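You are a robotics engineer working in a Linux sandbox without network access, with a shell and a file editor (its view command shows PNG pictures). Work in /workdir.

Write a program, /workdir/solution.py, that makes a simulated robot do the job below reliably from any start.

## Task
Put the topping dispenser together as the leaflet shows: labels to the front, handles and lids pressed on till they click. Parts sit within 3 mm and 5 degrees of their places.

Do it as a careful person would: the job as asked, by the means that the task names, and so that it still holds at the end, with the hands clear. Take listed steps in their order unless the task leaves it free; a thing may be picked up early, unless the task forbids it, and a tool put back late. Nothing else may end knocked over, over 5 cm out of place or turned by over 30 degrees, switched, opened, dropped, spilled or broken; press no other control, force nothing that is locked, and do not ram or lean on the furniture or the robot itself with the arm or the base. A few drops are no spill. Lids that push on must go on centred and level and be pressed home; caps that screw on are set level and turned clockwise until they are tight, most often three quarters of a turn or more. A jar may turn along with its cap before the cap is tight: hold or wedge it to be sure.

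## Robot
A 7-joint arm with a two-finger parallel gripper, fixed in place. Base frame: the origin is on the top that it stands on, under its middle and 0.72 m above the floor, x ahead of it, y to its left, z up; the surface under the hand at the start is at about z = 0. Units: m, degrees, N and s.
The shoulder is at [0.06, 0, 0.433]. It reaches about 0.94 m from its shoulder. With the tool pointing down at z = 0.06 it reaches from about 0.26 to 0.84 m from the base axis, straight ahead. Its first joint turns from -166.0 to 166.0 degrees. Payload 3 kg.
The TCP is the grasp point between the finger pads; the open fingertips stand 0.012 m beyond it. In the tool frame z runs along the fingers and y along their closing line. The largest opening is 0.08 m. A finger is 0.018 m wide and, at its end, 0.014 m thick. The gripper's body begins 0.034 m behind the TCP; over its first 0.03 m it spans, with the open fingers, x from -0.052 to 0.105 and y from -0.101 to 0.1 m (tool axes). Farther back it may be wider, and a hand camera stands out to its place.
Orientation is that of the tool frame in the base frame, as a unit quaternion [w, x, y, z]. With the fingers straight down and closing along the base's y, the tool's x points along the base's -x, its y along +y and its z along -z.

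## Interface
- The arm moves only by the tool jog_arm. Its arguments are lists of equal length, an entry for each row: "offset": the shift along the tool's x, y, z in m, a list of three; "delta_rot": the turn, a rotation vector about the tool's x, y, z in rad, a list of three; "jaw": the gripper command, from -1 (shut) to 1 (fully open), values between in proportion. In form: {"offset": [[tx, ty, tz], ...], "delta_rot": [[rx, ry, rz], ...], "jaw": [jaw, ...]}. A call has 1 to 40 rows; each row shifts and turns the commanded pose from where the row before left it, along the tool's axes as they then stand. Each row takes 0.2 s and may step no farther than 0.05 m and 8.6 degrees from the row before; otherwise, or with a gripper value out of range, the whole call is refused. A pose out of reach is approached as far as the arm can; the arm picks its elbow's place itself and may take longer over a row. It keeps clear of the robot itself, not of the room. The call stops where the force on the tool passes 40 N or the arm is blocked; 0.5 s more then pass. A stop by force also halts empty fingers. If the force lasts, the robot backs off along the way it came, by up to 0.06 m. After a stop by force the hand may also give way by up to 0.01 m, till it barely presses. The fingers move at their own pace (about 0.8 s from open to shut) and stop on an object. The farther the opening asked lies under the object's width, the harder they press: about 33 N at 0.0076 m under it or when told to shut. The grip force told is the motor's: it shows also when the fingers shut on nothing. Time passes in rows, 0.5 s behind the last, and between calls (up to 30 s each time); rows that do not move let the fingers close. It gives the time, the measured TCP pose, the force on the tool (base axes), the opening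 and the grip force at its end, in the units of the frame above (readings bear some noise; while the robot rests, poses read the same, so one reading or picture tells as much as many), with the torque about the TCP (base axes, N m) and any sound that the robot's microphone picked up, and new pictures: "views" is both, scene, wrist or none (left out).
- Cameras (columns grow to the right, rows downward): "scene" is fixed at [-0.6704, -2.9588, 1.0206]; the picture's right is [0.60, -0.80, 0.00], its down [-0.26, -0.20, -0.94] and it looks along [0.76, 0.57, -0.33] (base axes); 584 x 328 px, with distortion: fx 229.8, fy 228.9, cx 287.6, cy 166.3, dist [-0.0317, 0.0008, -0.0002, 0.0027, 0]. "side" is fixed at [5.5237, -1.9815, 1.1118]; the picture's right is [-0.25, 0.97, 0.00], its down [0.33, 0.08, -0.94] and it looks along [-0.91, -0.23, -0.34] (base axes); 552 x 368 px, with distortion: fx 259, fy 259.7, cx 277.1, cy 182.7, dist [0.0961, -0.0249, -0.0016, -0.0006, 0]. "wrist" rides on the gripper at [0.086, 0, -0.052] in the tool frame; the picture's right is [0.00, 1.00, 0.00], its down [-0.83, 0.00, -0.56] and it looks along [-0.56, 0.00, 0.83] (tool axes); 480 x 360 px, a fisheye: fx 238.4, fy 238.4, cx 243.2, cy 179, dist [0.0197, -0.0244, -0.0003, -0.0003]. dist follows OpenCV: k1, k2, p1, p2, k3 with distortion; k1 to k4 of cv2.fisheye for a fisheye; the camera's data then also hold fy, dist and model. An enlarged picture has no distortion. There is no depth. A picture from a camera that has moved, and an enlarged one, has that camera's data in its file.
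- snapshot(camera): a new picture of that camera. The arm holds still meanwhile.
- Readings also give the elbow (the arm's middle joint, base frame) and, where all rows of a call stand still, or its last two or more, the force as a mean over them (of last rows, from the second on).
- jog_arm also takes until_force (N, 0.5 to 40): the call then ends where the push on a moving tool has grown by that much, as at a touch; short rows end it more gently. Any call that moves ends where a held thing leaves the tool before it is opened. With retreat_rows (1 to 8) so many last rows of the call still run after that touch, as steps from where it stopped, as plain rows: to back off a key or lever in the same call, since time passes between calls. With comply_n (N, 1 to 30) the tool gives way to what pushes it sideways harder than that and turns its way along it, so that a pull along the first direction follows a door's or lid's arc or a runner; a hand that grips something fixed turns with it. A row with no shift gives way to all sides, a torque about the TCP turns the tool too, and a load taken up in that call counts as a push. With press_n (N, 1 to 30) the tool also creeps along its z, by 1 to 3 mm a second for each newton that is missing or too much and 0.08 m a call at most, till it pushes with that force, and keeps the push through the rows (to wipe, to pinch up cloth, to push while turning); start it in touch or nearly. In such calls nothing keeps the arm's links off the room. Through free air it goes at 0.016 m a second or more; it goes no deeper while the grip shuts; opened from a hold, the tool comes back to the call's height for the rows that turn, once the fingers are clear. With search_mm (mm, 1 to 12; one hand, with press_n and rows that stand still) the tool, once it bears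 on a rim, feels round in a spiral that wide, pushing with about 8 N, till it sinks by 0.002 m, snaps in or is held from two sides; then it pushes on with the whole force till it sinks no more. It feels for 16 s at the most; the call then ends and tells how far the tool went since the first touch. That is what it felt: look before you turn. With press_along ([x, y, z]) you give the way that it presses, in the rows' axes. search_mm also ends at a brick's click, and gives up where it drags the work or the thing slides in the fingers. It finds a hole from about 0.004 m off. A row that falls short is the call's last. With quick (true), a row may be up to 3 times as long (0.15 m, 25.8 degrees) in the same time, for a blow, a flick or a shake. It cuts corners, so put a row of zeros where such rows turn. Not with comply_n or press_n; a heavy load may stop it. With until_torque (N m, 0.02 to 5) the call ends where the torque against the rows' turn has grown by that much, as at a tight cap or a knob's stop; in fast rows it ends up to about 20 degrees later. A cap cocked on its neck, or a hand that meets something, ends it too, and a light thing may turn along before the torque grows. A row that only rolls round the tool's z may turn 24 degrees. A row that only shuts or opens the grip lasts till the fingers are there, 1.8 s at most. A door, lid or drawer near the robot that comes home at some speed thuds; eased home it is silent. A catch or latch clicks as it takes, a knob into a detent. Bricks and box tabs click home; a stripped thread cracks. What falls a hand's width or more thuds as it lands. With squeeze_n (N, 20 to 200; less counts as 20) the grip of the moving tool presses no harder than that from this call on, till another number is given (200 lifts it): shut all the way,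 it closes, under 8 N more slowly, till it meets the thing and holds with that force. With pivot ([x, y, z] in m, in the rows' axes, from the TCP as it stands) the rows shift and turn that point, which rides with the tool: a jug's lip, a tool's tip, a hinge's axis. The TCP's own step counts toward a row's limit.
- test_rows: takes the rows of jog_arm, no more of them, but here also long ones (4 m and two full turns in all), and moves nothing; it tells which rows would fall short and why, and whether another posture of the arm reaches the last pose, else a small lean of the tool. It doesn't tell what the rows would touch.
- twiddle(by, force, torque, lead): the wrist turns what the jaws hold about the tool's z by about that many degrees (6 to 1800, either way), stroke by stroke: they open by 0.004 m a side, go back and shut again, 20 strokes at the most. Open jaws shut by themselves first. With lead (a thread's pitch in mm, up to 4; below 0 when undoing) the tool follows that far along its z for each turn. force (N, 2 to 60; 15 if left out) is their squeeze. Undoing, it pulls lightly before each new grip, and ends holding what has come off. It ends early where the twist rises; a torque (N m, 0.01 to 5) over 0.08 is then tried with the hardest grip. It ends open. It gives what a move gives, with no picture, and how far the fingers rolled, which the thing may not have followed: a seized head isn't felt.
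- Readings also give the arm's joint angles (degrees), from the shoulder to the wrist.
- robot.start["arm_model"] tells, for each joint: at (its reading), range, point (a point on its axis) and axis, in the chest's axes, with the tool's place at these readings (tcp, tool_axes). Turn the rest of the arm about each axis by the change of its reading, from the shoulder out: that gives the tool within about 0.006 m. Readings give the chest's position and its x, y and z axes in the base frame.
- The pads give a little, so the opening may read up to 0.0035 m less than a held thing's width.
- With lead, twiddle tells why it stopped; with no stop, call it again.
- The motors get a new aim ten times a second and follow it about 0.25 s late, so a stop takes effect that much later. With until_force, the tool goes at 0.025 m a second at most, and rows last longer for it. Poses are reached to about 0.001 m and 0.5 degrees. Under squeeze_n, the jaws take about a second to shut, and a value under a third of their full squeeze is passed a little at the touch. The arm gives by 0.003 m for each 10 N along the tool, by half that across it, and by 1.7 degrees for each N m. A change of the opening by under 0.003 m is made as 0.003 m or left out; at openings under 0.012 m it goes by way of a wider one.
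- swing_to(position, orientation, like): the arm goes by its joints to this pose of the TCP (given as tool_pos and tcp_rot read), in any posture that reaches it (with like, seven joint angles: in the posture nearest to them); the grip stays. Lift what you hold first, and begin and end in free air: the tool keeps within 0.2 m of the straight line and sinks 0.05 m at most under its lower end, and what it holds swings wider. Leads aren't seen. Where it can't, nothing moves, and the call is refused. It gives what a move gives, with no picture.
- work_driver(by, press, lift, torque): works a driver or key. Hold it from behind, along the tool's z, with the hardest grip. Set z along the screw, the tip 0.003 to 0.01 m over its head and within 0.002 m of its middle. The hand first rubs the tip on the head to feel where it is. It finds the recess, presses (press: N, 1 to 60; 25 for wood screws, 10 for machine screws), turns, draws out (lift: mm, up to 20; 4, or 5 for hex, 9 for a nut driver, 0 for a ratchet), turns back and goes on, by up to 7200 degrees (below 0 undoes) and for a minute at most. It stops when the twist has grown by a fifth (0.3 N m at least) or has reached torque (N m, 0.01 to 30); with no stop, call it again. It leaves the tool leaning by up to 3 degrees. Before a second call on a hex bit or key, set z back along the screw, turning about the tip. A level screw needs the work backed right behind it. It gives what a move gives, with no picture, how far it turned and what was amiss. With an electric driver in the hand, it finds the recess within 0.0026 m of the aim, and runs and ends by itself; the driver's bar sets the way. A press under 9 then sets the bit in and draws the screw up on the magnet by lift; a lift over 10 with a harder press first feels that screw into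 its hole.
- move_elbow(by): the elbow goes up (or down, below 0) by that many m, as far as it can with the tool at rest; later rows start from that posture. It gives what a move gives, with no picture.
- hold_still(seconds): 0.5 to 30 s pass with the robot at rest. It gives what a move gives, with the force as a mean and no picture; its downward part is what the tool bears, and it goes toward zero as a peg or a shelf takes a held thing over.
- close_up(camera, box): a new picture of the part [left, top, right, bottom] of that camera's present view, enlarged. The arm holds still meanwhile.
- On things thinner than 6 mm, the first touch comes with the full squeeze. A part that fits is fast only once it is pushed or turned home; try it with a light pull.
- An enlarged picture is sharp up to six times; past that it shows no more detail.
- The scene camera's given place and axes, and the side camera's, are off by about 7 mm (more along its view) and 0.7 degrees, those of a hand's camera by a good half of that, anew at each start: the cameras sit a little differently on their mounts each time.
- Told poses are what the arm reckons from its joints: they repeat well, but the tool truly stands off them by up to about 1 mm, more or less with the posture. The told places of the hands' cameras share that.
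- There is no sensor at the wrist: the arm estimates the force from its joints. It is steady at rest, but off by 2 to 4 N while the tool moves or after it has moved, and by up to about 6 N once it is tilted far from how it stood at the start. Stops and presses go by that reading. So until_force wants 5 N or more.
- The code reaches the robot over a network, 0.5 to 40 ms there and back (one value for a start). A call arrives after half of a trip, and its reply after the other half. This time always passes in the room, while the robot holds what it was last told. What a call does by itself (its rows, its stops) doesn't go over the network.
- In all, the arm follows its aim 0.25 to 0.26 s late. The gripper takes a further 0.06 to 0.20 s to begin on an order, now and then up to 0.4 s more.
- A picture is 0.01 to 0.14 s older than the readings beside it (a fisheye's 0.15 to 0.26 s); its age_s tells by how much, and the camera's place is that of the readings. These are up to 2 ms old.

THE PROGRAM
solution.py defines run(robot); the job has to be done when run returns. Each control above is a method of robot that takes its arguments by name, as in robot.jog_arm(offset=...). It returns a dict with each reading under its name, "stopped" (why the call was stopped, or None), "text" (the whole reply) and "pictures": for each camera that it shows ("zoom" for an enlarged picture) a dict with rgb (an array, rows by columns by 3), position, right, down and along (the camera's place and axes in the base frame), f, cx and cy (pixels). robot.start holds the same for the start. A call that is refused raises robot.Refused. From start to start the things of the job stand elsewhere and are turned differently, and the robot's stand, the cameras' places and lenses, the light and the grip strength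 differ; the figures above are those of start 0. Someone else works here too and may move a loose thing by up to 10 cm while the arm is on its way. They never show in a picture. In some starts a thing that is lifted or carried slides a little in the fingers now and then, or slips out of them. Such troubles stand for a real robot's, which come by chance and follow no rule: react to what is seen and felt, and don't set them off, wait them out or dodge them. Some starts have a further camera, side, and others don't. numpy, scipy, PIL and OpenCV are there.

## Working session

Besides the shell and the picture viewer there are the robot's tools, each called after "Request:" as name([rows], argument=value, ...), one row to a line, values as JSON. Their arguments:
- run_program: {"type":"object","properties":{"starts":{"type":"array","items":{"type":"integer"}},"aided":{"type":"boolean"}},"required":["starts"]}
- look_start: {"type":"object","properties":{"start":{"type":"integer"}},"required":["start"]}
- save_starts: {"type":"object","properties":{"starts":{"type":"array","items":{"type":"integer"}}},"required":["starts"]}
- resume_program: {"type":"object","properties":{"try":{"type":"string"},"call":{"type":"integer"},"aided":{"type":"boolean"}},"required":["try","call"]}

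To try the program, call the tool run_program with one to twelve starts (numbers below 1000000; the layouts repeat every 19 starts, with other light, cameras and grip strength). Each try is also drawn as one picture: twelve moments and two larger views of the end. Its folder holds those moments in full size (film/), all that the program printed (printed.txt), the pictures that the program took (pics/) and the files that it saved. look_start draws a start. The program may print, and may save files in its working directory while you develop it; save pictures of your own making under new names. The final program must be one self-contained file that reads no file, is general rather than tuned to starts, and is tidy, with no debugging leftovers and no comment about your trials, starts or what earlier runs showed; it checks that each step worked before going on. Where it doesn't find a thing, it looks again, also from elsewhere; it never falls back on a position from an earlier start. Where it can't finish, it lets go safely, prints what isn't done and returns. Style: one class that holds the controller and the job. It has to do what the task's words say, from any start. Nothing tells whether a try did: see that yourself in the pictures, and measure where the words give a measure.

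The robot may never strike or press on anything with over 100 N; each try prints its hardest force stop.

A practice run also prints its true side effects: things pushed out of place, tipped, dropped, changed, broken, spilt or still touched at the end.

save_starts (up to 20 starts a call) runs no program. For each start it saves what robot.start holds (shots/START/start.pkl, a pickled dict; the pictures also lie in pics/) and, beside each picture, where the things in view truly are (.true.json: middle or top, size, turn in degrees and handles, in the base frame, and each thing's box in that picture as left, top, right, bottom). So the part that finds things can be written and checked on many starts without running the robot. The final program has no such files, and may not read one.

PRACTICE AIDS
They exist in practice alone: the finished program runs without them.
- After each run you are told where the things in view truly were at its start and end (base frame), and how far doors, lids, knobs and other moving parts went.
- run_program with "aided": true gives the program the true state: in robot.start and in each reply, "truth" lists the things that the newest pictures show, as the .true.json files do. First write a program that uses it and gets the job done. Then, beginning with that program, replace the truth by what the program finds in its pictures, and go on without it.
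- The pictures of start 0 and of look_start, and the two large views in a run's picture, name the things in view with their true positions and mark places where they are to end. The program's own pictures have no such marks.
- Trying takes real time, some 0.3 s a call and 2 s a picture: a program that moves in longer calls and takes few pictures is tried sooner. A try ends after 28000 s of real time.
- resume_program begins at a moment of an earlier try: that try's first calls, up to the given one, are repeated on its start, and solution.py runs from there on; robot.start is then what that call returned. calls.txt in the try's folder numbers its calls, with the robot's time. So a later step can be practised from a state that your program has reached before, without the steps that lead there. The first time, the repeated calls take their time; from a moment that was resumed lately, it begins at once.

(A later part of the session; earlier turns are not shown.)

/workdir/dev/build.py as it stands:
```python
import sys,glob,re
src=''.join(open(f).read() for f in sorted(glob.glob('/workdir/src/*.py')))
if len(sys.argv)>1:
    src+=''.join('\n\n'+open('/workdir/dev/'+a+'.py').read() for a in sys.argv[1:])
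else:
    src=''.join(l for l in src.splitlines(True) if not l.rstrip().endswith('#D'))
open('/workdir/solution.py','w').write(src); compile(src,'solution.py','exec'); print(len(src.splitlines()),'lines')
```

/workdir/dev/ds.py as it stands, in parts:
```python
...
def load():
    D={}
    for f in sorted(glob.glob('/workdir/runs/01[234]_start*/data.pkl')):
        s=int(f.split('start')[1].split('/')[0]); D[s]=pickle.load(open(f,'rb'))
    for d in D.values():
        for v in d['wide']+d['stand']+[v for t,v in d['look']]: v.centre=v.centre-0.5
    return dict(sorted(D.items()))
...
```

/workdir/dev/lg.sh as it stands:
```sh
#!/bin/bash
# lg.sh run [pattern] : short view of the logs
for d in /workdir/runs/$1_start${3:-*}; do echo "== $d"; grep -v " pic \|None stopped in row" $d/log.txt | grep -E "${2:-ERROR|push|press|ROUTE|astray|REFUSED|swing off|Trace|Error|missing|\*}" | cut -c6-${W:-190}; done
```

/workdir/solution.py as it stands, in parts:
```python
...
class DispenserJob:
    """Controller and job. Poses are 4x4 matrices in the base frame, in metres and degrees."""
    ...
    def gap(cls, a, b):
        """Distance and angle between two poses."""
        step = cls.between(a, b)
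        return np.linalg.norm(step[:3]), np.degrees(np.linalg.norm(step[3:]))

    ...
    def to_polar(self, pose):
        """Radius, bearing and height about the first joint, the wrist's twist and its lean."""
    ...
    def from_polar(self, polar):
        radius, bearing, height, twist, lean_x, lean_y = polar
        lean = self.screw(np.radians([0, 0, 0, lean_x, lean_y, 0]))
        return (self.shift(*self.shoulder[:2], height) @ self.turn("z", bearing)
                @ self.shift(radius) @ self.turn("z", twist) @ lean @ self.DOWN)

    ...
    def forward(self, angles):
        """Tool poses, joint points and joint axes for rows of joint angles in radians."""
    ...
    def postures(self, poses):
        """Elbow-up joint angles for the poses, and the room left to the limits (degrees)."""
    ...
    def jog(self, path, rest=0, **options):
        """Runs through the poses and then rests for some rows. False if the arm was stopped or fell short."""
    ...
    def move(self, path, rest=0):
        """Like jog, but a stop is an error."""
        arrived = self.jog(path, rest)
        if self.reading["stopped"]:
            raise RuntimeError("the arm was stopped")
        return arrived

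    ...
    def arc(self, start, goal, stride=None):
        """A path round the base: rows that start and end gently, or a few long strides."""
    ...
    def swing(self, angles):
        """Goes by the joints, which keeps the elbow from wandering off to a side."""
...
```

```bash
cd /workdir && W=170 dev/lg.sh 024 "ERROR|DROPPED|Trace|missing|NO ROUTE|SHORT|snag|REFUSED|creep None"
```

```text
== /workdir/runs/024_start0
 666 REFUSED it found no way there; nothing moved
== /workdir/runs/024_start1
 143 ERROR chute 1 the arm was stopped
 144 DROPPED chute [0.299 -0.122 0.126] T[-15.00 -98.40 139.70] y4.7 t90
 215 ERROR chute 1 the fingers missed the chute
 289 ERROR chute 1 the fingers missed the chute
 395 snag [0.315 -39.82 0.23 180.46 0.086 -4.03]
 395 snag [0.344 -45.27 0.23 180.46 0.047 -2.17]
 395 snag [0.361 -38.11 0.218 180.47 0.041 -1.79]
 395 snag [0.347 -53.43 0.206 180.46 0.079 -3.69]
 395 snag [0.345 -30.23 0.206 180.46 0.083 -3.86]
 395 creep None
 396 SHORT (0.113 8.62e-14) [0.234 -42.40 0.218 180.54 0.211 -9.86] clock: 396.0
 397 SHORT (0.0905 1.66) [0.25 -42.26 0.217 180.44 0.574 -8.25] clock: 397.0
 397 ERROR chute 0 the arm can't get there
 399 SHORT (0.058 1.64e-14) [0.25 -42.27 0.219 180.31 0.585 -8.25] clock: 399.0
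 401 snag [0.315 -39.82 0.23 180.30 0.268 -3.78]
 401 snag [0.339 -46.09 0.225 180.28 0.17 -2.44]
 401 snag [0.331 -33.13 0.219 180.31 0.249 -3.49]
 401 snag [0.332 -26.03 0.219 180.30 0.28 -3.95]
 401 snag [0.328 -53.94 0.219 180.29 0.268 -3.80]
 401 creep None
 402 SHORT (0.109 0.498) [0.248 -42.31 0.221 180.50 0.517 -7.78] clock: 401.8
 403 SHORT (0.0776 0.952) [0.262 -42.39 0.221 180.47 0.411 -6.84] clock: 402.7
 403 ERROR chute 0 the arm can't get there
 405 SHORT (0.0585 0.196) [0.262 -42.50 0.223 180.47 0.483 -6.69] clock: 404.8
 406 snag [0.315 -39.82 0.23 180.46 0.212 -3.48]
 406 snag [0.339 -46.09 0.226 180.44 0.132 -2.20]
 406 snag [0.341 -33.49 0.223 180.46 0.17 -2.79]
 406 snag [0.338 -53.66 0.223 180.46 0.185 -3.04]
 406 snag [0.332 -26.03 0.223 180.46 0.206 -3.38]
 406 creep None
 408 SHORT (0.105 0.536) [0.261 -42.41 0.225 180.53 0.458 -6.33] clock: 407.5
 408 SHORT (0.058 1.64) [0.282 -42.47 0.226 180.59 0.206 -4.71] clock: 408.4
 408 ERROR chute 0 the arm can't get there
 410 SHORT (0.0578 0.595) [0.282 -42.48 0.228 180.50 0.112 -4.13] clock: 410.5
 412 snag [0.32 -39.91 0.243 180.60 0.06 -2.28]
 412 snag [0.344 -45.27 0.23 180.59 0.035 -1.32]
 412 snag [0.341 -33.49 0.228 180.59 0.049 -1.87]
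 412 snag [0.338 -53.66 0.228 180.59 0.052 -1.99]
 412 snag [0.332 -26.03 0.228 180.59 0.056 -2.12]
 412 creep None
 413 SHORT (0.0997 2.26e-14) [0.281 -42.45 0.23 180.57 0.108 -4.13] clock: 413.1
 414 SHORT (0.0442 1.20) [0.296 -42.41 0.231 180.57 0.019 -2.94] clock: 414.1
 414 ERROR chute 0 the arm can't get there
 416 SHORT (0.0578 8.76e-16) [0.296 -42.45 0.233 180.62 0.019 -2.94] clock: 416.1
 418 snag [0.32 -40.99 0.245 180.59 0.011 -1.98]
 418 snag [0.344 -45.27 0.233 180.60 0.007 -1.08]
 418 snag [0.341 -33.49 0.233 180.60 0.009 -1.42]
 418 snag [0.338 -53.66 0.233 180.60 0.009 -1.48]
 418 snag [0.341 -26.60 0.233 180.62 0.01 -1.49]
 418 creep None
 419 SHORT (0.0942 0.595) [0.295 -42.43 0.236 180.49 -0.077 -2.36] clock: 418.8
 420 SHORT (0.0333 0.816) [0.307 -42.59 0.236 180.76 0.252 -1.62] clock: 419.6
 420 ERROR chute 0 the arm can't get there
 422 SHORT (0.0572 0.485) [0.306 -42.58 0.238 180.63 0.196 -1.15] clock: 421.6
 424 SHORT (0.0898 2.34e-14) [0.305 -42.58 0.24 180.64 0.196 -1.15] clock: 423.9
 426 SHORT (0.0769 0.584) [0.323 -42.52 0.245 180.68 -0.031 0.724] clock: 425.6
 452 ERROR chute 0 the fingers missed the chute
 530 ERROR chute 0 the fingers missed the chute
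 605 ERROR chute 0 the fingers missed the chute
 676 ERROR chute 0 the fingers missed the chute
 750 ERROR chute 0 the fingers missed the chute
 826 ERROR chute 0 the fingers missed the chute
 902 ERROR chute 0 the fingers missed the chute
 976 ERROR chute 0 the fingers missed the chute
1051 ERROR chute 0 the fingers missed the chute
1058 SHORT (0.121 0.28) [0.253 -9.21 0.279 -105.41 0.323 19.91] clock: 1058.4
== /workdir/runs/024_start15
 735 snag [0.286 16.48 0.254 23.62 -0.027 0.04]
== /workdir/runs/024_start16
 194 snag [0.223 8.27 0.15 -92.90 0.008 9.45]
 194 snag [0.228 19.84 0.15 -92.89 0.037 7.45]
 194 snag [0.223 8.27 0.15 -92.90 0.008 9.45]
 194 snag [0.223 8.27 0.15 -92.90 0.008 9.45]
 194 snag [0.223 8.27 0.15 -92.90 0.008 9.45]
 194 creep None
 194 NO ROUTE [0.371 7.64 0.33 -92.86 0.148 -0.331] [0.215 7.58 0.15 -92.90 0 10.00]
 194 ERROR chute 0 the arm can't get there
 206 snag [0.231 8.95 0.15 87.10 -0.001 8.92]
 206 snag [0.229 -5.04 0.15 87.10 -0.002 7.49]
 206 snag [0.228 19.84 0.15 87.10 -0.002 7.49]
 206 snag [0.231 8.95 0.15 87.10 -0.001 8.92]
 206 snag [0.232 -17.27 0.15 87.15 -0.004 6.52]
 206 creep None
 206 NO ROUTE [0.37 7.52 0.33 87.10 -0.007 -0.162] [0.215 7.58 0.15 87.10 0 10.00]
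 206 ERROR chute 0 the arm can't get there
 214 snag [0.223 8.27 0.15 87.09 -0 -9.48]
 214 snag [0.228 19.84 0.15 87.07 -0.002 -7.57]
 214 snag [0.223 8.27 0.15 87.09 -0 -9.48]
 214 snag [0.223 8.27 0.15 87.09 -0 -9.48]
 214 snag [0.223 8.27 0.15 87.09 -0 -9.48]
 214 creep None
 214 NO ROUTE [0.37 7.48 0.329 86.98 -0.006 -0.162] [0.215 7.58 0.15 87.10 -0 -10.00]
 214 ERROR chute 0 the arm can't get there
 249 snag [0.214 20.34 0.147 -101.54 -0.047 30.02]
 249 snag [0.229 8.80 0.176 -95.65 -0.055 30.02]
 378 ERROR wheel 0 the wheel has slid too far in the fingers
 424 ERROR wheel 0 the arm was stopped
 426 DROPPED wheel [0.407 0.369 0.099] T[-35.00 -21.80 81.30] y-35.8 t90
 666 ERROR handle 0 the arm was stopped
 667 DROPPED handle [0.476 0.249 0.131] T[42.80 -202.90 115.20] y16.3 t89
 829 snag [0.249 27.75 0.16 99.37 -0.056 8.14]
 829 snag [0.237 15.66 0.16 99.36 -0.079 7.40]
 829 snag [0.268 37.07 0.196 99.36 -0.108 6.44]
 829 snag [0.249 27.75 0.16 99.37 -0.056 8.14]
 829 snag [0.266 45.60 0.196 99.36 -0.118 6.12]
 829 creep None
 829 NO ROUTE [0.37 27.84 0.33 99.33 -0.308 -0.153] [0.221 27.77 0.16 99.38 0 10.00]
 829 ERROR hopper 1 the arm can't get there
 838 snag [0.23 27.76 0.16 99.38 0.006 -9.39]
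 838 snag [0.223 16.69 0.16 99.38 0.023 -7.76]
 838 snag [0.241 33.71 0.175 99.38 0.019 -8.15]
 838 snag [0.228 1.98 0.16 99.39 0.035 -6.55]
 838 snag [0.227 26.28 0.16 99.42 0.012 -9.47]
 838 creep None
 838 NO ROUTE [0.371 27.76 0.33 99.42 0.103 0.051] [0.221 27.77 0.16 99.38 0 -10.00]
 838 ERROR hopper 1 the arm can't get there
 846 snag [0.239 27.76 0.16 99.38 0.013 8.79]
 846 snag [0.249 36.48 0.178 99.38 0.026 7.44]
 846 snag [0.223 16.69 0.16 99.38 0.023 7.78]
 846 snag [0.239 27.76 0.16 99.38 0.013 8.79]
 846 snag [0.267 49.85 0.196 99.38 0.041 6.07]
 846 creep None
 846 NO ROUTE [0.37 27.78 0.33 99.39 0.103 0.051] [0.221 27.77 0.16 99.38 0 10.00]
 846 ERROR hopper 1 the arm can't get there
 878 ERROR hopper 1 the arm was stopped
 880 DROPPED hopper [0.298 0.082 0.03] T[24.80 -4.40 28.60] y0.2 t3
 886 ERROR hopper 1 the arm was stopped
1077 snag [0.246 21.95 0.237 -16.58 -0.038 9.99]
1144 ERROR lid 0 the arm was stopped
1146 DROPPED lid [0.421 0.363 0.207] T[-4.50 -6.00 207.00] y-7.2 t0
== /workdir/runs/024_start17
== /workdir/runs/024_start18
 279 snag [0.271 54.46 0.209 181.64 29.55 9.10]
 279 snag [0.261 61.27 0.209 171.06 27.64 9.15]
 279 snag [0.271 54.46 0.209 181.64 29.55 9.10]
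 279 snag [0.256 45.65 0.213 164.24 26.40 9.16]
 279 snag [0.271 54.46 0.209 181.64 29.55 9.10]
 279 creep None
 290 ERROR wheel 0 the arm can't get there
 292 SHORT (0.0593 0.627) [0.276 54.80 0.209 185.42 30.06 8.59] clock: 291.7
 345 ERROR wheel 0 the arm was stopped
 346 DROPPED wheel [0.338 0.391 0.049] T[-4.20 -10.10 31.40] y-8.2 t90
 499 SHORT (0.0417 0.43) [0.291 34.30 0.168 203.03 0.019 0.512] clock: 499.1
 518 SHORT (0.0261 0.153) [0.292 34.31 0.164 202.82 -0.147 0.21] clock: 518.1
 524 snag [0.292 34.35 0.173 202.88 0.009 0.256]
 524 snag [0.292 34.35 0.178 202.88 0.009 0.256]
 524 snag [0.292 34.35 0.178 202.88 0.009 0.256]
 524 snag [0.292 34.35 0.178 202.88 0.009 0.256]
 524 snag [0.292 34.35 0.178 202.88 0.009 0.256]
 524 creep None
 525 SHORT (0.0392 5.02e-15) [0.292 34.35 0.165 202.88 0.009 0.256] clock: 525.2
 525 ERROR handle 0 the arm can't get there
 528 SHORT (0.0584 0.115) [0.292 34.37 0.167 202.86 0.11 0.201] clock: 527.6
 533 snag [0.292 34.38 0.174 202.85 0.009 0.256]
 533 snag [0.292 34.38 0.174 202.85 0.009 0.256]
 533 snag [0.292 34.38 0.174 202.85 0.009 0.256]
 533 snag [0.292 34.38 0.174 202.85 0.009 0.256]
 533 snag [0.292 34.38 0.174 202.85 0.009 0.256]
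 533 creep None
 534 SHORT (0.0395 8.67e-15) [0.292 34.44 0.167 202.79 0.009 0.256] clock: 534.1
 534 ERROR handle 0 the arm can't get there
 536 SHORT (0.0591 0.152) [0.292 34.35 0.168 202.78 -0.046 0.155] clock: 536.3
 570 ERROR handle 0 the hand can't get down to the handle
 640 snag [0.241 47.72 0.189 15.92 -0.006 10.02]
 640 snag [0.235 60.39 0.196 14.20 -0.005 10.02]
 680 SHORT (0.0236 0.278) [0.259 54.28 0.171 1.88 0.176 6.66] clock: 680.3
 683 snag [0.259 54.20 0.182 1.95 -0.026 6.77]
 683 snag [0.256 52.10 0.178 1.93 -0.032 6.38]
 683 snag [0.259 54.20 0.182 1.95 -0.026 6.77]
 683 snag [0.253 55.71 0.177 1.99 -0.02 6.42]
 683 snag [0.259 54.20 0.182 1.95 -0.026 6.77]
 683 creep None
 684 SHORT (0.0789 0.115) [0.259 54.26 0.172 1.90 0.075 6.72] clock: 684.0
 684 ERROR handle 1 the arm can't get there
 686 SHORT (0.06 0.115) [0.259 54.24 0.172 1.92 0.075 6.72] clock: 686.0
 688 snag [0.259 54.24 0.182 1.92 -0.026 6.77]
 688 snag [0.259 54.24 0.178 1.92 -0.026 6.77]
 688 snag [0.259 54.24 0.178 1.92 -0.026 6.77]
 688 snag [0.259 54.24 0.178 1.92 -0.026 6.77]
 688 snag [0.259 54.24 0.178 1.92 -0.026 6.77]
 688 creep None
 689 SHORT (0.08 0.115) [0.259 54.24 0.172 1.92 0.075 6.72] clock: 689.4
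 689 ERROR handle 1 the arm can't get there
 692 SHORT (0.06 2.05e-15) [0.259 54.24 0.172 1.92 0.075 6.72] clock: 691.5
 694 snag [0.259 54.24 0.182 1.92 0.075 6.72]
 694 snag [0.259 54.24 0.178 1.92 0.075 6.72]
 694 snag [0.259 54.24 0.178 1.92 0.075 6.72]
 694 snag [0.259 54.24 0.178 1.92 0.075 6.72]
 694 snag [0.259 54.24 0.178 1.92 0.075 6.72]
 694 creep None
 695 SHORT (0.08 1.3e-14) [0.259 54.24 0.172 1.92 0.075 6.72] clock: 694.8
 695 ERROR handle 1 the arm can't get there
 697 SHORT (0.06 2.05e-15) [0.259 54.24 0.172 1.92 0.075 6.72] clock: 696.9
 699 snag [0.259 54.24 0.182 1.92 0.075 6.72]
 699 snag [0.259 54.24 0.178 1.92 0.075 6.72]
 699 snag [0.259 54.24 0.178 1.92 0.075 6.72]
 699 snag [0.259 54.24 0.178 1.92 0.075 6.72]
 699 snag [0.259 54.24 0.178 1.92 0.075 6.72]
 699 creep None
 700 SHORT (0.08 1.3e-14) [0.259 54.24 0.172 1.92 0.075 6.72] clock: 700.3
 700 ERROR handle 1 the arm can't get there
 702 SHORT (0.06 2.05e-15) [0.259 54.24 0.172 1.92 0.075 6.72] clock: 702.3
 704 snag [0.259 54.24 0.182 1.92 0.075 6.72]
 704 snag [0.259 54.24 0.178 1.92 0.075 6.72]
 704 snag [0.259 54.24 0.178 1.92 0.075 6.72]
 704 snag [0.259 54.24 0.178 1.92 0.075 6.72]
 704 snag [0.259 54.24 0.178 1.92 0.075 6.72]
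 704 creep None
 704 NO ROUTE [0.259 54.24 0.172 1.92 0.075 6.72] [0.418 15.41 0.097 209.59 -0 -25.00]
 704 ERROR handle 1 the arm can't get there
 707 SHORT (0.06 0.115) [0.259 54.24 0.172 1.92 -0.026 6.77] clock: 707.2
 709 snag [0.259 54.24 0.182 1.92 -0.026 6.77]
 709 snag [0.259 54.24 0.178 1.92 -0.026 6.77]
 709 snag [0.259 54.24 0.178 1.92 -0.026 6.77]
 709 snag [0.259 54.24 0.178 1.92 -0.026 6.77]
 709 snag [0.259 54.24 0.178 1.92 -0.026 6.77]
 709 creep None
 710 SHORT (0.08 0.115) [0.259 54.24 0.172 1.92 0.075 6.72] clock: 710.5
 710 ERROR handle 1 the arm can't get there
 712 SHORT (0.06 2.05e-15) [0.259 54.24 0.172 1.92 0.075 6.72] clock: 712.5
 714 snag [0.259 54.24 0.182 1.92 0.075 6.72]
 714 snag [0.259 54.24 0.178 1.92 0.075 6.72]
 714 snag [0.259 54.24 0.178 1.92 0.075 6.72]
 714 snag [0.259 54.24 0.178 1.92 0.075 6.72]
 714 snag [0.259 54.24 0.178 1.92 0.075 6.72]
 714 creep None
 716 SHORT (0.08 0.115) [0.259 54.24 0.172 1.92 -0.026 6.77] clock: 715.8
 716 ERROR handle 1 the arm can't get there
 718 SHORT (0.06 2.05e-15) [0.259 54.25 0.172 1.90 0.075 6.72] clock: 717.8
 720 snag [0.259 54.24 0.182 1.92 0.075 6.72]
 720 snag [0.259 54.24 0.178 1.92 0.075 6.72]
 720 snag [0.259 54.24 0.178 1.92 0.075 6.72]
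 720 snag [0.259 54.24 0.178 1.92 0.075 6.72]
 720 snag [0.259 54.24 0.178 1.92 0.075 6.72]
 720 creep None
 721 SHORT (0.08 1.3e-14) [0.259 54.24 0.172 1.92 0.075 6.72] clock: 721.2
 721 ERROR handle 1 the arm can't get there
 723 SHORT (0.06 2.05e-15) [0.259 54.24 0.172 1.92 0.075 6.72] clock: 723.2
 725 snag [0.259 54.24 0.182 1.92 0.075 6.72]
 725 snag [0.259 54.24 0.178 1.92 0.075 6.72]
 725 snag [0.259 54.24 0.178 1.92 0.075 6.72]
 725 snag [0.259 54.24 0.178 1.92 0.075 6.72]
 725 snag [0.259 54.24 0.178 1.92 0.075 6.72]
 725 creep None
 727 SHORT (0.08 0.115) [0.259 54.25 0.172 1.90 -0.026 6.77] clock: 726.6
 727 ERROR handle 1 the arm can't get there
 729 SHORT (0.06 0.115) [0.259 54.24 0.172 1.92 -0.026 6.77] clock: 728.6
 731 snag [0.259 54.24 0.182 1.92 0.075 6.72]
 731 snag [0.259 54.24 0.178 1.92 0.075 6.72]
 731 snag [0.259 54.24 0.178 1.92 0.075 6.72]
 731 snag [0.259 54.24 0.178 1.92 0.075 6.72]
 731 snag [0.259 54.24 0.178 1.92 0.075 6.72]
 731 creep None
 732 SHORT (0.08 1.3e-14) [0.259 54.24 0.172 1.92 0.075 6.72] clock: 732.0
 732 ERROR handle 1 the arm can't get there
 734 SHORT (0.06 2.05e-15) [0.259 54.24 0.172 1.92 0.075 6.72] clock: 734.0
 736 snag [0.259 54.24 0.182 1.92 0.075 6.72]
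 736 snag [0.259 54.24 0.178 1.92 0.075 6.72]
 736 snag [0.259 54.24 0.178 1.92 0.075 6.72]
 736 snag [0.259 54.24 0.178 1.92 0.075 6.72]
 736 snag [0.259 54.24 0.178 1.92 0.075 6.72]
 736 creep None
 736 NO ROUTE [0.259 54.24 0.172 1.92 0.075 6.72] [0.418 15.41 0.097 209.59 -0 -25.00]
 736 ERROR handle 1 the arm can't get there
 739 SHORT (0.06 2.05e-15) [0.259 54.24 0.172 1.92 0.075 6.72] clock: 739.0
 741 snag [0.259 54.24 0.182 1.92 0.075 6.72]
 741 snag [0.259 54.24 0.178 1.92 0.075 6.72]
 741 snag [0.259 54.24 0.178 1.92 0.075 6.72]
 741 snag [0.259 54.24 0.178 1.92 0.075 6.72]
 741 snag [0.259 54.24 0.178 1.92 0.075 6.72]
 741 creep None
 742 SHORT (0.08 1.3e-14) [0.259 54.24 0.172 1.92 0.075 6.72] clock: 742.4
 742 ERROR handle 1 the arm can't get there
 744 SHORT (0.06 0.115) [0.259 54.24 0.172 1.92 0.075 6.72] clock: 744.4
 746 snag [0.259 54.24 0.182 1.92 0.075 6.72]
 746 snag [0.259 54.24 0.178 1.92 0.075 6.72]
 746 snag [0.259 54.24 0.178 1.92 0.075 6.72]
 746 snag [0.259 54.24 0.178 1.92 0.075 6.72]
 746 snag [0.259 54.24 0.178 1.92 0.075 6.72]
 746 creep None
 748 SHORT (0.08 1.3e-14) [0.259 54.24 0.172 1.92 0.075 6.72] clock: 747.8
 748 ERROR handle 1 the arm can't get there
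 750 SHORT (0.06 0.115) [0.259 54.24 0.172 1.92 -0.026 6.77] clock: 749.8
 752 snag [0.259 54.24 0.182 1.92 0.075 6.72]
 752 snag [0.259 54.24 0.178 1.92 0.075 6.72]
 752 snag [0.259 54.24 0.178 1.92 0.075 6.72]
 752 snag [0.259 54.24 0.178 1.92 0.075 6.72]
 752 snag [0.259 54.24 0.178 1.92 0.075 6.72]
 752 creep None
 753 SHORT (0.08 1.3e-14) [0.259 54.24 0.172 1.92 0.075 6.72] clock: 753.2
 753 ERROR handle 1 the arm can't get there
 755 SHORT (0.06 0.115) [0.259 54.24 0.172 1.92 -0.026 6.77] clock: 755.3
 756 SHORT (0.228 0.115) [0.259 54.24 0.172 1.92 0.075 6.72] clock: 756.0
== /workdir/runs/024_start4
 689 ERROR hopper 1 the hopper has slid too far in the fingers
== /workdir/runs/024_start6
 447 snag [0.234 5.54 0.178 129.79 14.86 19.57]
 447 snag [0.209 -7.29 0.202 107.97 13.05 19.65]
 447 snag [0.22 12.97 0.158 115.20 13.65 19.61]
 447 snag [0.187 -16.93 0.178 95.12 11.99 19.69]
 482 SHORT (0.025 0.114) [0.25 -0.984 0.171 140.24 15.18 21.54] clock: 482.1
 484 snag [0.25 -0.985 0.181 140.24 15.22 21.43]
 484 snag [0.25 -0.985 0.181 140.24 15.22 21.43]
 484 snag [0.25 -0.985 0.181 140.24 15.22 21.43]
 484 snag [0.25 -0.985 0.181 140.24 15.22 21.43]
 484 snag [0.25 -0.985 0.175 140.24 15.22 21.43]
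 484 creep None
 486 SHORT (0.239 1.29e-14) [0.25 -0.962 0.172 140.22 15.22 21.43] clock: 486.1
 486 ERROR handle 0 the arm can't get there
 488 SHORT (0.0595 0.108) [0.251 -1.03 0.172 140.18 15.20 21.44] clock: 488.2
 490 snag [0.251 -1.00 0.182 140.26 15.22 21.43]
 490 snag [0.251 -1.00 0.182 140.26 15.22 21.43]
 490 snag [0.251 -1.00 0.182 140.26 15.22 21.43]
 490 snag [0.251 -1.00 0.182 140.26 15.22 21.43]
 490 snag [0.251 -1.00 0.182 140.26 15.22 21.43]
 490 creep None
 492 SHORT (0.239 4.26e-14) [0.251 -1.03 0.173 140.29 15.22 21.43] clock: 491.9
 492 ERROR handle 0 the arm can't get there
 494 SHORT (0.0591 1.53e-14) [0.252 -0.865 0.174 140.12 15.22 21.43] clock: 494.0
 496 snag [0.252 -0.865 0.183 140.12 15.22 21.43]
 496 snag [0.252 -0.865 0.183 140.12 15.22 21.43]
 496 snag [0.252 -0.865 0.183 140.12 15.22 21.43]
 496 snag [0.252 -0.865 0.183 140.12 15.22 21.43]
 496 snag [0.252 -0.865 0.182 140.12 15.22 21.43]
 496 creep None
 655 ERROR hopper 1 the hand can't get down to the hopper
 683 ERROR hopper 1 the hand can't get down to the hopper
 712 ERROR hopper 1 the hand can't get down to the hopper
 740 ERROR hopper 1 the hand can't get down to the hopper
 768 ERROR hopper 1 the hand can't get down to the hopper
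 797 ERROR hopper 1 the hand can't get down to the hopper
 825 ERROR hopper 1 the hand can't get down to the hopper
 854 ERROR hopper 1 the hand can't get down to the hopper
 882 ERROR hopper 1 the hand can't get down to the hopper
 911 ERROR hopper 1 the hand can't get down to the hopper
 939 ERROR hopper 1 the hand can't get down to the hopper
 968 ERROR hopper 1 the hand can't get down to the hopper
 998 ERROR hopper 1 the hand can't get down to the hopper
1026 ERROR hopper 1 the hand can't get down to the hopper
== /workdir/runs/024_start7
 301 ERROR wheel 0 it isn't where it lay
== /workdir/runs/024_start8
 127 missing ((hopper (green)))
```

```bash
cd /workdir && grep -h " test " runs/024_*/log.txt | cut -c11- | sed -e 's/[0-9][0-9.]*/N/g' -e 's/\(N, \)\+N/N/g' | sort | uniq -c | sort -rn | head -20; cat dev/x_reach.py; head -c 2500 runs/023_start17/printed.txt; python3 - <<'E'
import pickle
s=pickle.load(open('/workdir/runs/024_start1/start.pkl','rb')); print(s['arm_model'])
E
```

```text
    190 test every row is in reach
     54 test would fall short: row N (row N: joint N at its end (N is at the shoulder); short by N m and N degrees; anot
     19 test would fall short: row N (row N: joint N at its end (N is at the shoulder); short by N m and N degrees; another posture of the arm reaches the
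     16 test would fall short: row N (row N: joint N at its end (N is at the shoulder); short by N m and N degrees; another
     13 test would fall short: row N (row N: joint N at its end (N is at the shoulder); short by N m and N degrees; another posture of the arm reaches 
      7 test would fall short: row N (row N: joint N at its end (N is at the shoulder); short by N m and N degrees; another posture of the arm reaches the la
      7 test would fall short: row N (row N: joint N at its end (N is at the shoulder); short by N m and N degrees; another posture of the arm reac
      5 test would fall short: row N (row N: joint N at its end (N is at the shoulder); short by N m and N degrees; anoth
      4 test would fall short: row N (row N: joint N at its end (N is at the shoulder); short by N m and N degrees; another posture of the arm reaches the 
      3 test would fall short: row N (row N: the arm would meet the robot's body; short by N m and N degrees; another posture of th
      3 test would fall short: row N (row N: joint N at its end (N is at the shoulder); short by N m and N degrees; another posture of the arm 
      3 test would fall short: row N (row N: joint N at its end (N is at the shoulder); short by N m and N degrees; a
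      3 test would fall short: row N (row N: joint N at its end (N is at the shoulder); short by N m and N de
      2 test would fall short: row N (row N: the arm would meet the robot's body; short by N m and N degrees; another posture of the arm reaches th
      2 test would fall short: row N (row N: joint N at its end (N is at the shoulder); short by N m and N degrees; another posture of the 
      2 test would fall short: row N (row N: joint N at its end (N is at the shoulder); short by N m and N degrees; another posture
      2 test would fall short: row N (row N: joint N at its end (N is at the shoulder); short by N m and N degrees; another po
      2 test would fall short: row N (row N: joint N at its end (N is at the shoulder); short by N m and N degrees; another 
      2 test would fall short: row N (row N: joint N at its end (N is at the shoulder); short by N m and N d
      1 test would fall short: row N (row N: the arm would meet the robot's body; short by N m and N degrees; another posture of the arm reaches the la
import pickle,time as _t
def run(robot):
    j=DispenserJob(robot); j.log=lambda *a:None
    out=[]
    print(robot.start['arm_model']['range'])
    j.move(j.arc(j.tool,j.from_polar([0.42,0,0.25,0,0,0])),rest=3)
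    t0=_t.time(); n=0
    for z,tw,(lx,ly) in itertools.product((0.03,0.134,0.2,0.26),(0,90,140,180,-45,-90),((0,0),(0,20),(0,-20),(15,0),(30,0),(15,20),(-30,20))):
        a=j.from_polar([0.42,0,0.25,tw/2,0,0]); 
        rs=np.arange(0.40,0.125,-0.01)
        path=[j.tool,a]+[j.from_polar([r,0,z,tw,lx,ly]) for r in rs]
        rows=np.array([j.between(p,q) for p,q in zip(path,path[1:])])
        r=robot.test_rows(offset=rows[:,:3].tolist(),delta_rot=rows[:,3:].tolist(),jaw=[1.0]*len(rows))
        out.append((z,tw,lx,ly,{k:v for k,v in r.items() if k!='pictures'}))
        n+=1
        if n<3: print(r)
    print(_t.time()-t0)
    pickle.dump(out,open('reach.pkl','wb'))
[[-164.0, 164.0], [-99.0, 99.0], [-164.0, 164.0], [6.0, 174.0], [-164.0, 164.0], [-33.0, 179.0], [-209.0, 119.0]]
{'stopped': None, 'text': "would fall short: row 23, 24, 25, 26, 27, 28, 29 (row 23: the arm would meet the robot's body; short by 0.008 m and 0.0 degrees; no clear posture reaches the last pose from here)", 'would fall short': "row 23, 24, 25, 26, 27, 28, 29 (row 23: the arm would meet the robot's body; short by 0.008 m and 0.0 degrees; no clear posture reaches the last pose from here)", 'truth': [{'name': 'dispenser stand', 'centre': [0.312, 0.263, 0.053], 'size': [0.21, 0.126, 0.105], 'yaw': 83.0, 'tilt': 0, 'foot_top_z': [0.0, 0.105]}, {'name': 'chute', 'centre': [0.35, 0.079, 0.042], 'size': [0.056, 0.056, 0.084], 'yaw': 120.0, 'tilt': 0, 'foot_top_z': [0.0, 0.084]}, {'name': 'paddle wheel', 'centre': [0.452, 0.05, 0.018], 'size': [0.04, 0.036, 0.078], 'yaw': 167.0, 'tilt': 90, 'foot_top_z': [0.0, 0.036]}, {'name': 'green hopper', 'centre': [0.373, 0.462, 0.048], 'size': [0.056, 0.056, 0.095], 'yaw': -159.0, 'tilt': 0, 'foot_top_z': [0.0, 0.095]}, {'name': 'chute', 'centre': [0.486, 0.665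, 0.042], 'size': [0.056, 0.056, 0.084], 'yaw': -109.0, 'tilt': 0, 'foot_top_z': [0.0, 0.084]}, {'name': 'paddle wheel', 'centre': [0.448, 0.442, 0.018], 'size': [0.04, 0.036, 0.078], 'yaw': -176.0, 'tilt': 90, 'foot_top_z': [0.0, 0.036]}, {'name': 'orange hopper', 'centre': [0.301, -0.024, 0.048], 'size': [0.056, 0.056, 0.095], 'yaw': 88.0, 'tilt': 0, 'foot_top_z': [0.0, 0.095]}, {'name': 'dispenser handle', 'centre': [0.457, 0.189, 0.01], 'size': [0.032, 0.032, 0.02], 'yaw': 83.0, 'tilt': 0, 'foot_top_z': [0.0, 0.02]}, {'name': 'hopper lid', 'centre': [0.529, -0.05, 0.013], 'size': [0.056, 0.056, 0.026], 'yaw': -141.0, 'tilt': 0, 'foot_top_z': [0.0, 0.026]}, {'name': 'dispenser handle', 'centre': [0.509, 0.382, 0.01], 'size': [0.032, 0.032, 0.02], 'yaw': 133.0, 'tilt': 0, 'foot_top_z': [0.0, 0.02]}, {'name': 'hopper lid', 'centre': [0.456, 0.564, 0.013], 'size': [0.056, 0.056, 0.026], 'yaw': 102.0, 'tilt': 0, 'foot_top_z': [0.0, 0.026]}], 'pictures': {}}
{'stopped': None, 'text': "would fall short: row 25, 26, 27, 28, 29 (row 25: the arm would meet the robot's body; short by 0.004 m and 0.0 degrees; no clear posture reaches the last pose from here; it does with the tool turned by [0.0, 30.0, 0.0] degrees about the base axes)", 'would fall short': "row 25, 26, 27, 28, 29 (row 25: the arm would meet the robot's body; short by 0.004 m and 0.0 degrees; no cl{'at': [-40.6, 3.41, -1.74, 133.56, 0.16, 43.06, -42.46], 'range': [[-164.0, 164.0], [-99.0, 99.0], [-164.0, 164.0], [6.0, 174.0], [-164.0, 164.0], [-33.0, 179.0], [-209.0, 119.0]], 'point': [[0.06, 0.0, 0.0], [0.06, 0.0, 0.0], [0.0743, -0.0122, 0.3155], [0.1351, -0.0677, 0.3106], [0.3732, -0.2851, 0.0862], [0.3732, -0.2851, 0.0862], [0.4381, -0.3444, -0.0209]], 'axis': [[0.0, 0.0, 1.0], [0.6507, 0.7593, 0.0], [0.0452,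 -0.0387, 0.9982], [0.6734, 0.7392, -0.0018], [0.5035, -0.4605, -0.731], [0.675, 0.7378, 0.0001], [-0.0003, 0.0005, -1.0]], 'slides': [False, False, False, False, False, False, False], 'tcp': [0.438, -0.3444, -0.1209], 'tool_axes': [[-1.0, -0.0001, 0.0003], [-0.0001, 1.0, 0.0005], [-0.0003, 0.0005, -1.0]]}
```

```bash
cd /workdir && head -3 runs/024_start1/calls.txt | cut -c1-300; ls runs/024_start1 | grep -v "^d0\|^d1"; W=200 dev/lg.sh 024 "." 1 | awk '$1>=128 && $1<=232' | cut -c1-190
```

```text
1 0.1 s snapshot
2 1.9 s jog_arm
3 3.6 s swing_to
calls.txt
film
film.png
log.txt
pics
printed.txt
solution.py
start.pkl
 130 look chute 0.816 [0.4 -0.4 0.3 0 0 0] T[-0.3 -0.3 -0.2] y0.0 t0
 136 look chute 0.764 [-0.1 0.1 -0 0 0 0] T[-0.4 -0.2 -0.1] y0.0 t0
 138 width 0.0559 [1.05 -0.13 1.47]
 140 test every row is in reach
 140 creep (23 [9.00 11.00 16.00 19.00 19.00 19.00])
 143   * thud stopped in row 15: the held thing left the tool; the commanded pose is now the measured on [0.8 1.20 0.4]
 143 ERROR chute 1 the arm was stopped
 144 DROPPED chute [0.299 -0.122 0.126] T[-15.00 -98.40 139.70] y4.7 t90
 147 test every row is in reach
 147 creep (15 [25.00 25.00 29.00 33.00])
 165 still chute 3 0.797
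 165 still handle 2 0.793
 179 study chute 0.871 1.00
 179 found chute black 0.8 [0.314 -0.023 0.028] T[-0.5 -0.2 0.4] y0.2 t90
 179 cramped ((wheel 17.87 17.87) (lid 1.40 18.06) (handle 7.14 33.38) (chute 77.42 inf))
 179 PLAN chute 1 chute move 20 125.44 [0.492 5.83 0.028 24.17 0 20.00]
 195 test every row is in reach
 195 creep (25 [33.00 29.00 24.00 19.00 14.00 10.00 10.00])
 201 look chute 0.685 [1.10 0.7 -0.2 -0 0 -0.1] T[0.7 0.5 0.2] y0.1 t90
 211 look chute 0.692 [-0.2 -0.1 0.1 0 -0 0.1] T[0.4 0.4 0.1] y0.2 t90
 213 width 0.0556 [0.42 -0.12 -0.06]
 215 ERROR chute 1 the fingers missed the chute
 218 test every row is in reach
 218 creep (27 [8.00 8.00 13.00 18.00 23.00 28.00 33.00])
```

```bash
cd /workdir && for s in 1 6 16 18; do echo == $s; grep -h " test would" runs/024_start$s/log.txt | sed -e 's/.*(row [0-9]*: //' -e 's/(1 is at the shoulder)//' -e 's/; short.*degrees//' | cut -c1-40 | sed 's/; a.*//' | sort | uniq -c; done; grep -h elbow runs/024_*/log.txt | cut -c1-100; python3 - <<'E'
import pickle,re,numpy as np
o=pickle.load(open('/workdir/runs/023_start17/reach.pkl','rb'))
rs=np.arange(0.40,0.125,-0.01)
for z in (0.03,0.134,0.2,0.26):
  for tw in (0,90,140,180,-45,-90):
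    l=[]
    for zz,t,lx,ly,r in o:
        if zz==z and t==tw:
            m=re.search(r'\(row (\d+): ([^;]*);',r['text'])
            l.append('%2.0f%-2s'%(100*rs[max(0,int(m[1])-2)], 'B' if 'body' in m[2] else 'j'+re.search(r'\d',m[2])[0] if 'joint' in m[2] else '?')+('+' if 'another posture' in r['text'] else ' ') if m else ' ok  ')
    print(z,'%4d'%tw,' '.join(l))
E
```

```text
== 1
     16 joint 5, 6 at its end 
      1 joint 5, 6 at its end ;
      1 joint 5, 6 at its end ; 
      1 joint 5, 6 at its end ; short by 0.007 m
      4 joint 5, 6 at its end ; short by 0.01 m 
      2 joint 5, 6 at its end ; short by 0.011 m
== 6
     16 joint 4 at its end 
      3 the arm would meet the robot's body
== 16
     27 joint 4 at its end 
      6 the arm would meet the robot's body
== 18
     69 joint 1 at its end 
     15 joint 4 at its end 
      3 the arm would meet the robot's body
 394  268 elbow (-78.30 -25.60 64.50 173.40 64.30 37.20 32.70)
 459  336 elbow (-3.40 35.20 9.40 152.60 36.40 -9.20 -31.40)
 558  434 elbow (-60.30 40.90 -5.40 129.60 78.20 51.90 11.60)
 575  454 elbow (-78.60 30.20 19.60 139.20 58.50 24.00 31.70)
 658  538 elbow (-12.80 57.10 -17.20 94.20 37.90 79.00 7.80)
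 744  644 elbow (16.50 -30.20 -36.70 173.70 -70.90 63.10 -35.40)
 796  710 elbow (-6.50 -12.40 -26.10 160.50 -10.70 31.20 -6.00)
 897  819 elbow (-5.40 -18.50 -27.50 160.00 -14.00 37.30 41.50)
 464  344 elbow (-7.90 14.80 -4.50 154.60 -65.30 4.70 99.30)
 496  372 elbow (-4.80 16.90 -43.10 148.70 -158.90 -30.50 -25.10)
 374  240 elbow (8.20 29.00 -10.80 142.20 -35.20 7.40 -72.30)
 393  260 elbow (-19.40 34.60 21.60 155.80 45.80 -4.70 13.90)
 431  300 elbow (18.70 4.70 26.20 152.90 -4.80 33.30 0.4)
 582  440 elbow (20.70 44.50 11.20 117.30 25.00 34.60 -142.80)
 666  532 elbow (23.40 43.90 8.70 117.60 28.50 34.60 -145.30)
 919  815 elbow (64.50 -20.10 -39.60 156.80 -9.50 47.40 44.70)
 277  158 elbow (110.10 -9.40 -58.20 167.10 -28.70 29.40 -8.50)
 342  236 elbow (-90.50 -18.00 95.50 173.60 86.00 48.10 6.50)
 364  259 elbow (-58.40 -6.10 103.20 160.20 101.30 25.80 40.90)
 581  478 elbow (55.90 44.90 -7.90 119.00 19.10 17.50 61.90)
 613  517 elbow (22.70 12.80 24.90 139.40 -9.20 54.00 -35.70)
 665  577 elbow (18.80 50.10 -3.30 106.10 15.10 70.70 4.70)
 820  751 elbow (67.00 54.90 -10.40 94.80 16.50 31.80 -12.90)
 974  942 elbow (-24.70 34.30 26.60 138.60 74.80 40.70 -163.50)
1011  989 elbow (76.30 -22.20 -21.50 167.40 -18.80 43.80 -16.80)
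1110 1090 elbow (36.70 -27.90 19.10 166.60 20.00 49.50 25.20)
 295  169 elbow (-3.20 -3.70 52.80 165.60 91.90 13.90 -122.70)
 569  419 elbow (-5.50 37.90 19.50 136.20 77.50 12.90 -156.90)
 600  455 elbow (-0.5 20.40 26.70 151.50 -11.00 19.30 -136.20)
 660  518 elbow (34.40 54.10 10.30 95.10 11.00 50.60 -146.50)
 279  179 elbow (107.20 -6.50 -55.90 165.10 -12.30 29.40 6.30)
 409  303 elbow (68.90 48.90 -12.50 107.30 12.40 34.80 -23.50)
 503  404 elbow (82.40 -14.60 -34.20 173.10 -18.80 30.50 9.70)
 563  465 elbow (-99.60 15.00 120.10 173.10 -42.70 19.20 -174.90)
 651  564 elbow (56.70 40.00 -18.80 121.10 -71.20 5.70 114.30)
 687  610 elbow (43.30 53.90 -7.00 98.20 33.70 72.90 13.60)
 721  656 elbow (116.40 11.10 -45.30 173.60 51.40 13.40 -37.80)
 477  347 elbow (2.30 19.10 -11.00 165.40 -33.40 4.50 -5.50)
 501  371 elbow (23.00 9.60 24.60 149.70 -38.90 19.70 -87.00)
 566  435 elbow (21.00 42.90 2.20 118.30 30.10 38.20 -154.20)
 603  482 elbow (36.50 16.50 20.20 158.30 -105.90 43.40 -11.20)
 686  570 elbow (15.90 25.40 0.5 144.30 57.50 29.20 -158.70)
 704  593 elbow (7.50 47.00 0.3 113.10 5.90 66.80 3.30)
 737  635 elbow (44.60 21.30 7.90 144.70 -79.40 20.70 -42.00)
 785  689 elbow (0.1 -7.40 36.20 153.00 17.30 41.40 31.40)
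 799  704 elbow (-10.30 17.10 -2.30 161.00 -60.60 10.40 -11.60)
 828  743 elbow (3.90 -12.50 37.30 161.50 34.60 24.00 -70.70)
 928  855 elbow (7.10 -16.40 32.20 156.90 14.50 38.30 -173.90)
 271  157 elbow (-33.60 -8.20 27.70 169.80 21.60 27.50 16.10)
 536  414 elbow (-4.00 55.30 -17.90 98.70 44.30 76.40 10.10)
 638  528 elbow (-8.10 50.10 -11.30 108.00 -5.20 67.40 -14.80)
 287  164 elbow (91.40 -10.10 -49.10 169.30 -29.20 28.80 -7.60)
 545  406 elbow (38.90 52.90 -10.80 101.20 30.50 74.00 7.60)
 586  452 elbow (52.00 11.70 19.90 164.20 -68.50 38.70 -33.70)
 644  514 elbow (-4.10 37.40 22.60 141.20 45.20 14.80 -149.90)
 658  534 elbow (15.70 25.70 10.90 148.70 37.30 8.60 48.10)
 681  559 elbow (46.60 16.60 12.60 155.50 -69.10 14.30 -41.70)
 787  682 elbow (80.70 -11.60 -28.10 159.80 -10.40 30.90 73.50)
 573  446 elbow (20.70 37.60 23.30 141.10 39.80 15.50 -148.50)
 601  479 elbow (71.00 26.10 0 140.50 45.60 5.10 -65.90)
 650  529 elbow (20.80 39.30 19.70 133.50 65.60 13.90 -148.50)
 797  696 elbow (-6.00 17.60 -6.10 161.70 -42.70 9.20 -11.10)
 816  719 elbow (39.50 18.60 31.10 116.40 -12.20 58.30 0.9)
 889  791 elbow (30.40 15.70 28.30 127.90 -63.70 21.60 -98.10)
0.03    0 19B   17B   21j5  19B   19B   16B   16B  
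0.03   90 19B   19B   18B   17B   15B   17B   22B  
0.03  140 16B   18B   14B   15B   13B   17B   34B  
0.03  180 14B   22B    ok   13B   13B   19B   23B  
0.03  -45 17B   15B   20B   18B   20B   16B    ok  
0.03  -90 18B   18B   18B   20B   32j5  20B   15B  
0.134    0 20j4  16j4  23B   20B   19j4  16B   16j4 
0.134   90 19B   21B   20j4  18j4  15B   19j4  24B  
0.134  140 14B   18j4  17j4  19j4  15j4  16B   26B  
0.134  180 15B   22B   19j4  20B   19j4  20j4  16B  
0.134  -45 15B   17j4  20B   17B   19B   20j4  14j4 
0.134  -90 20j4  20j4  20j4  21B   25B   21B   15B  
0.2    0 25j4  18j4  20j4  25j4  24j4  17j4  18j4 
0.2   90 25j4  26j4  24j4  20j4  14j4  20B   27j4 
0.2  140 25j4  26j4  19j4  23B + 20j4  26j4  31B  
0.2  180 27B   29j5  20B + 26B + 24j4+ 24B   33B  
0.2  -45 25j4  19j4  23B   28j4  25B   22j4   ok  
0.2  -90 25j4  24j4  24j4  19B   30B   27j4  14B  
0.26    0 25j4  17j2  31j4  24j2  23j4  16j2  16B  
0.26   90 25j4  25B   23j2  19j2  13j2  19B   28B  
0.26  140 25j4+ 31B   18j2  22B   17B   27B   31B  
0.26  180 26B + 32B   18B   26B   24B   31j4  34j4 
0.26  -45 25j4  18j2  30j4  29j4  31j4  21j2  13B  
0.26  -90 25j4  23j2  28j4  30j4  23j4  30j4   ok  
```

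```bash
cd /workdir && cat > dev/x_swing.py <<'E'
def run(robot):
    j=DispenserJob(robot); j.log=lambda *a:print(*a)
    np.set_printoptions(precision=1,suppress=True,linewidth=200)
    def hop(name,q):
        t=j.reading['clock']; q0=np.array(j.reading['joint angles']); P=j.forward(q[None])[0][0]; P0=j.tool
        j.swing(q); g=j.gap(j.tool,P)
        print('%-14s dt %.2f maxdq %.1f dist %.0f err %.1fmm %.2fdeg qerr %.1f'%(name,j.reading['clock']-t,np.abs(np.degrees(q)-q0).max(),j.gap(P0,P)[0]*1000,g[0]*1000,g[1],np.abs(np.degrees(q)-j.reading['joint angles']).max()))
    can=lambda *p:j.postures([j.from_polar(p)])[0][0]
    hop('go',can(0.45,-40,0.33,0,0,0)); r=0.45;b=-40
    print(j.reading['text'][:600])
    for d in (0.005,0.02,0.04,0.08,0.16,0.3):
        b+=np.degrees(d/r); hop('side %g'%d,can(r,b,0.33,0,0,0))
    tw=0
    for d in (10,20,45,90):
        tw+=d; hop('twist %g'%d,can(r,b,0.33,tw,0,0))
    hop('back',can(0.45,-40,0.33,0,0,0))
    for d in (0.02,0.05,0.1):
        r+=d; hop('out %g'%d,can(r,-40,0.33,0,0,0))
    hop('back',can(0.4,-40,0.33,0,0,0))
    q=can(0.4,-40,0.33,0,0,0)
    for d in (5,15,30,-50):
        q=q+np.radians([d,0,-d,0,0,0,0]); hop('null %g'%d,q)
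    for q4 in (168,171,173,173.9):
        q=np.radians([-40,-35,0,q4,0,45,0]); hop('q4 %g'%q4,q); print(j.to_polar(j.tool)*[1000,1,1000,1,1,1])
    hop('back',can(0.45,-40,0.33,0,0,0))
    j.move(j.arc(j.tool,j.from_polar([0.45,-40,0.33,90,0,0]))); print(j.reading['joint angles'])
    j.jog([],rest=20); print(j.reading['joint angles'])
E
python3 dev/build.py dbg x_swing; sed -i 's/^def run(robot):\n    try/&/' solution.py
```

```text
1834 lines
```

Request:
run_program(starts=[17], aided=true)

```text
start 17: the program ran to its end; ended at 47 s after 27 calls; force stops 0; side effects: none; picture: runs/025_start17/film.png
truly, at the start (base frame, m): dispenser stand middle [0.312, 0.263, 0.053], turned 83.0 degrees; chute middle [0.35, 0.079, 0.042], turned 120.0 degrees; paddle wheel middle [0.452, 0.05, 0.018], turned 167.0 degrees; green hopper middle [0.373, 0.462, 0.048], turned -159.0 degrees; chute middle [0.486, 0.665, 0.042], turned -109.0 degrees; paddle wheel middle [0.448, 0.442, 0.018], turned -176.0 degrees; orange hopper middle [0.301, -0.024, 0.048], turned 88.0 degrees; dispenser handle middle [0.457, 0.189, 0.01], turned 83.0 degrees; hopper lid middle [0.529, -0.05, 0.013], turned -141.0 degrees; dispenser handle middle [0.509, 0.382, 0.01], turned 133.0 degrees; hopper lid middle [0.456, 0.564, 0.013], turned 102.0 degrees
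truly, at the end (base frame, m): dispenser stand middle [0.312, 0.263, 0.053], turned 83.0 degrees; chute middle [0.35, 0.079, 0.042], turned 120.0 degrees; paddle wheel middle [0.452, 0.05, 0.018], turned 167.0 degrees; green hopper middle [0.373, 0.462, 0.048], turned -159.0 degrees; chute middle [0.486, 0.665, 0.042], turned -109.0 degrees; paddle wheel middle [0.448, 0.442, 0.018], turned -176.0 degrees; orange hopper middle [0.301, -0.024, 0.048], turned 88.0 degrees; dispenser handle middle [0.457, 0.189, 0.01], turned 83.0 degrees; hopper lid middle [0.529, -0.05, 0.013], turned -141.0 degrees; dispenser handle middle [0.509, 0.382, 0.01], turned 133.0 degrees; hopper lid middle [0.456, 0.564, 0.013], turned 102.0 degrees
go             dt 2.40 maxdq 51.4 dist 374 err 0.9mm 0.18deg qerr 1.7
clock: 2.4
tool_pos: [0.4047, -0.2901, 0.3296]
tcp_rot: [0.0, 0.343, 0.939, 0.001]
wrist_force: [2.0, 0.9, 0.3]
wrist_torque: [-0.17, 0.23, 0.0]
grip_width: 0.08
gripper_force: 0.2
joint angles: [-38.4, -8.0, -1.7, 144.3, -0.2, 43.7, 0.2]
elbow: [0.0881, -0.0251, 0.7571]
chest position: [0.0, -0.0, 0.433]
chest axes: [[1.0, -0.0001, 0.0], [0.0001, 1.0, 0.0], [0.0, 0.0, 1.0]]
side 0.005     dt 0.80 maxdq 1.7 dist 6 err 0.4mm 0.15deg qerr 1.4
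side 0.02      dt 0.80 maxdq 1.4 dist 20 err 0.6mm 0.02deg qerr 0.3
side 0.04      dt 0.90 maxdq 4.8 dist 40 err 0.5mm 0.15deg qerr 2.1
side 0.08      dt 1.00 maxdq 12.2 dist 80 err 0.7mm 0.28deg qerr 1.0
side 0.16      dt 2.00 maxdq 21.2 dist 159 err 1.2mm 0.15deg qerr 0.8
side 0.3       dt 1.80 maxdq 39.0 dist 295 err 0.4mm 0.13deg qerr 0.8
twist 10       dt 1.70 maxdq 9.6 dist 0 err 0.4mm 0.44deg qerr 0.4
twist 20       dt 1.30 maxdq 20.0 dist 0 err 0.5mm 0.29deg qerr 1.0
twist 45       dt 1.70 maxdq 45.1 dist 1 err 0.3mm 0.18deg qerr 3.7
twist 90       dt 2.90 maxdq 90.2 dist 0 err 0.6mm 0.02deg qerr 4.4
back           dt 4.60 maxdq 164.3 dist 561 err 0.7mm 0.29deg qerr 2.8
out 0.02       dt 0.80 maxdq 3.8 dist 21 err 0.4mm 0.18deg qerr 2.9
out 0.05       dt 1.00 maxdq 9.5 dist 50 err 0.7mm 0.21deg qerr 3.1
out 0.1        dt 1.40 maxdq 21.6 dist 100 err 0.3mm 0.18deg qerr 3.3
back           dt 1.90 maxdq 44.0 dist 220 err 0.6mm 0.26deg qerr 1.2
null 5         dt 0.90 maxdq 3.9 dist 4 err 0.4mm 0.42deg qerr 0.5
null 15        dt 1.10 maxdq 15.3 dist 14 err 0.4mm 0.16deg qerr 0.3
null 30        dt 1.50 maxdq 30.3 dist 40 err 0.3mm 0.22deg qerr 2.0
null -50       dt 2.10 maxdq 48.3 dist 55 err 0.4mm 0.33deg qerr 1.5
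q4 168         dt 1.20 maxdq 18.4 dist 82 err 0.9mm 0.21deg qerr 0.2
[318.2 -39.9 334.6   0.2  -0.1  -2.1]
q4 171         dt 0.80 maxdq 2.9 dist 31 err 0.4mm 0.41deg qerr 0.3
[297.  -39.9 311.5   0.2   0.1   0.7]
q4 173         dt 0.80 maxdq 1.8 dist 21 err 0.6mm 0.33deg qerr 0.2
[281.5 -39.9 298.2   0.1  -0.1   2.8]
q4 173.9       dt 1.10 maxdq 0.8 dist 10 err 0.5mm 0.33deg qerr 12.9
[274.6 -39.9 291.7   0.1  -0.2   4.1]
back           dt 1.50 maxdq 29.3 dist 180 err 0.5mm 0.16deg qerr 0.7
[-31.4, -8.1, -8.7, 144.4, -1.8, 43.8, -88.9]
[-31.4, -8.1, -8.6, 144.4, -1.8, 43.8, -88.8]
```

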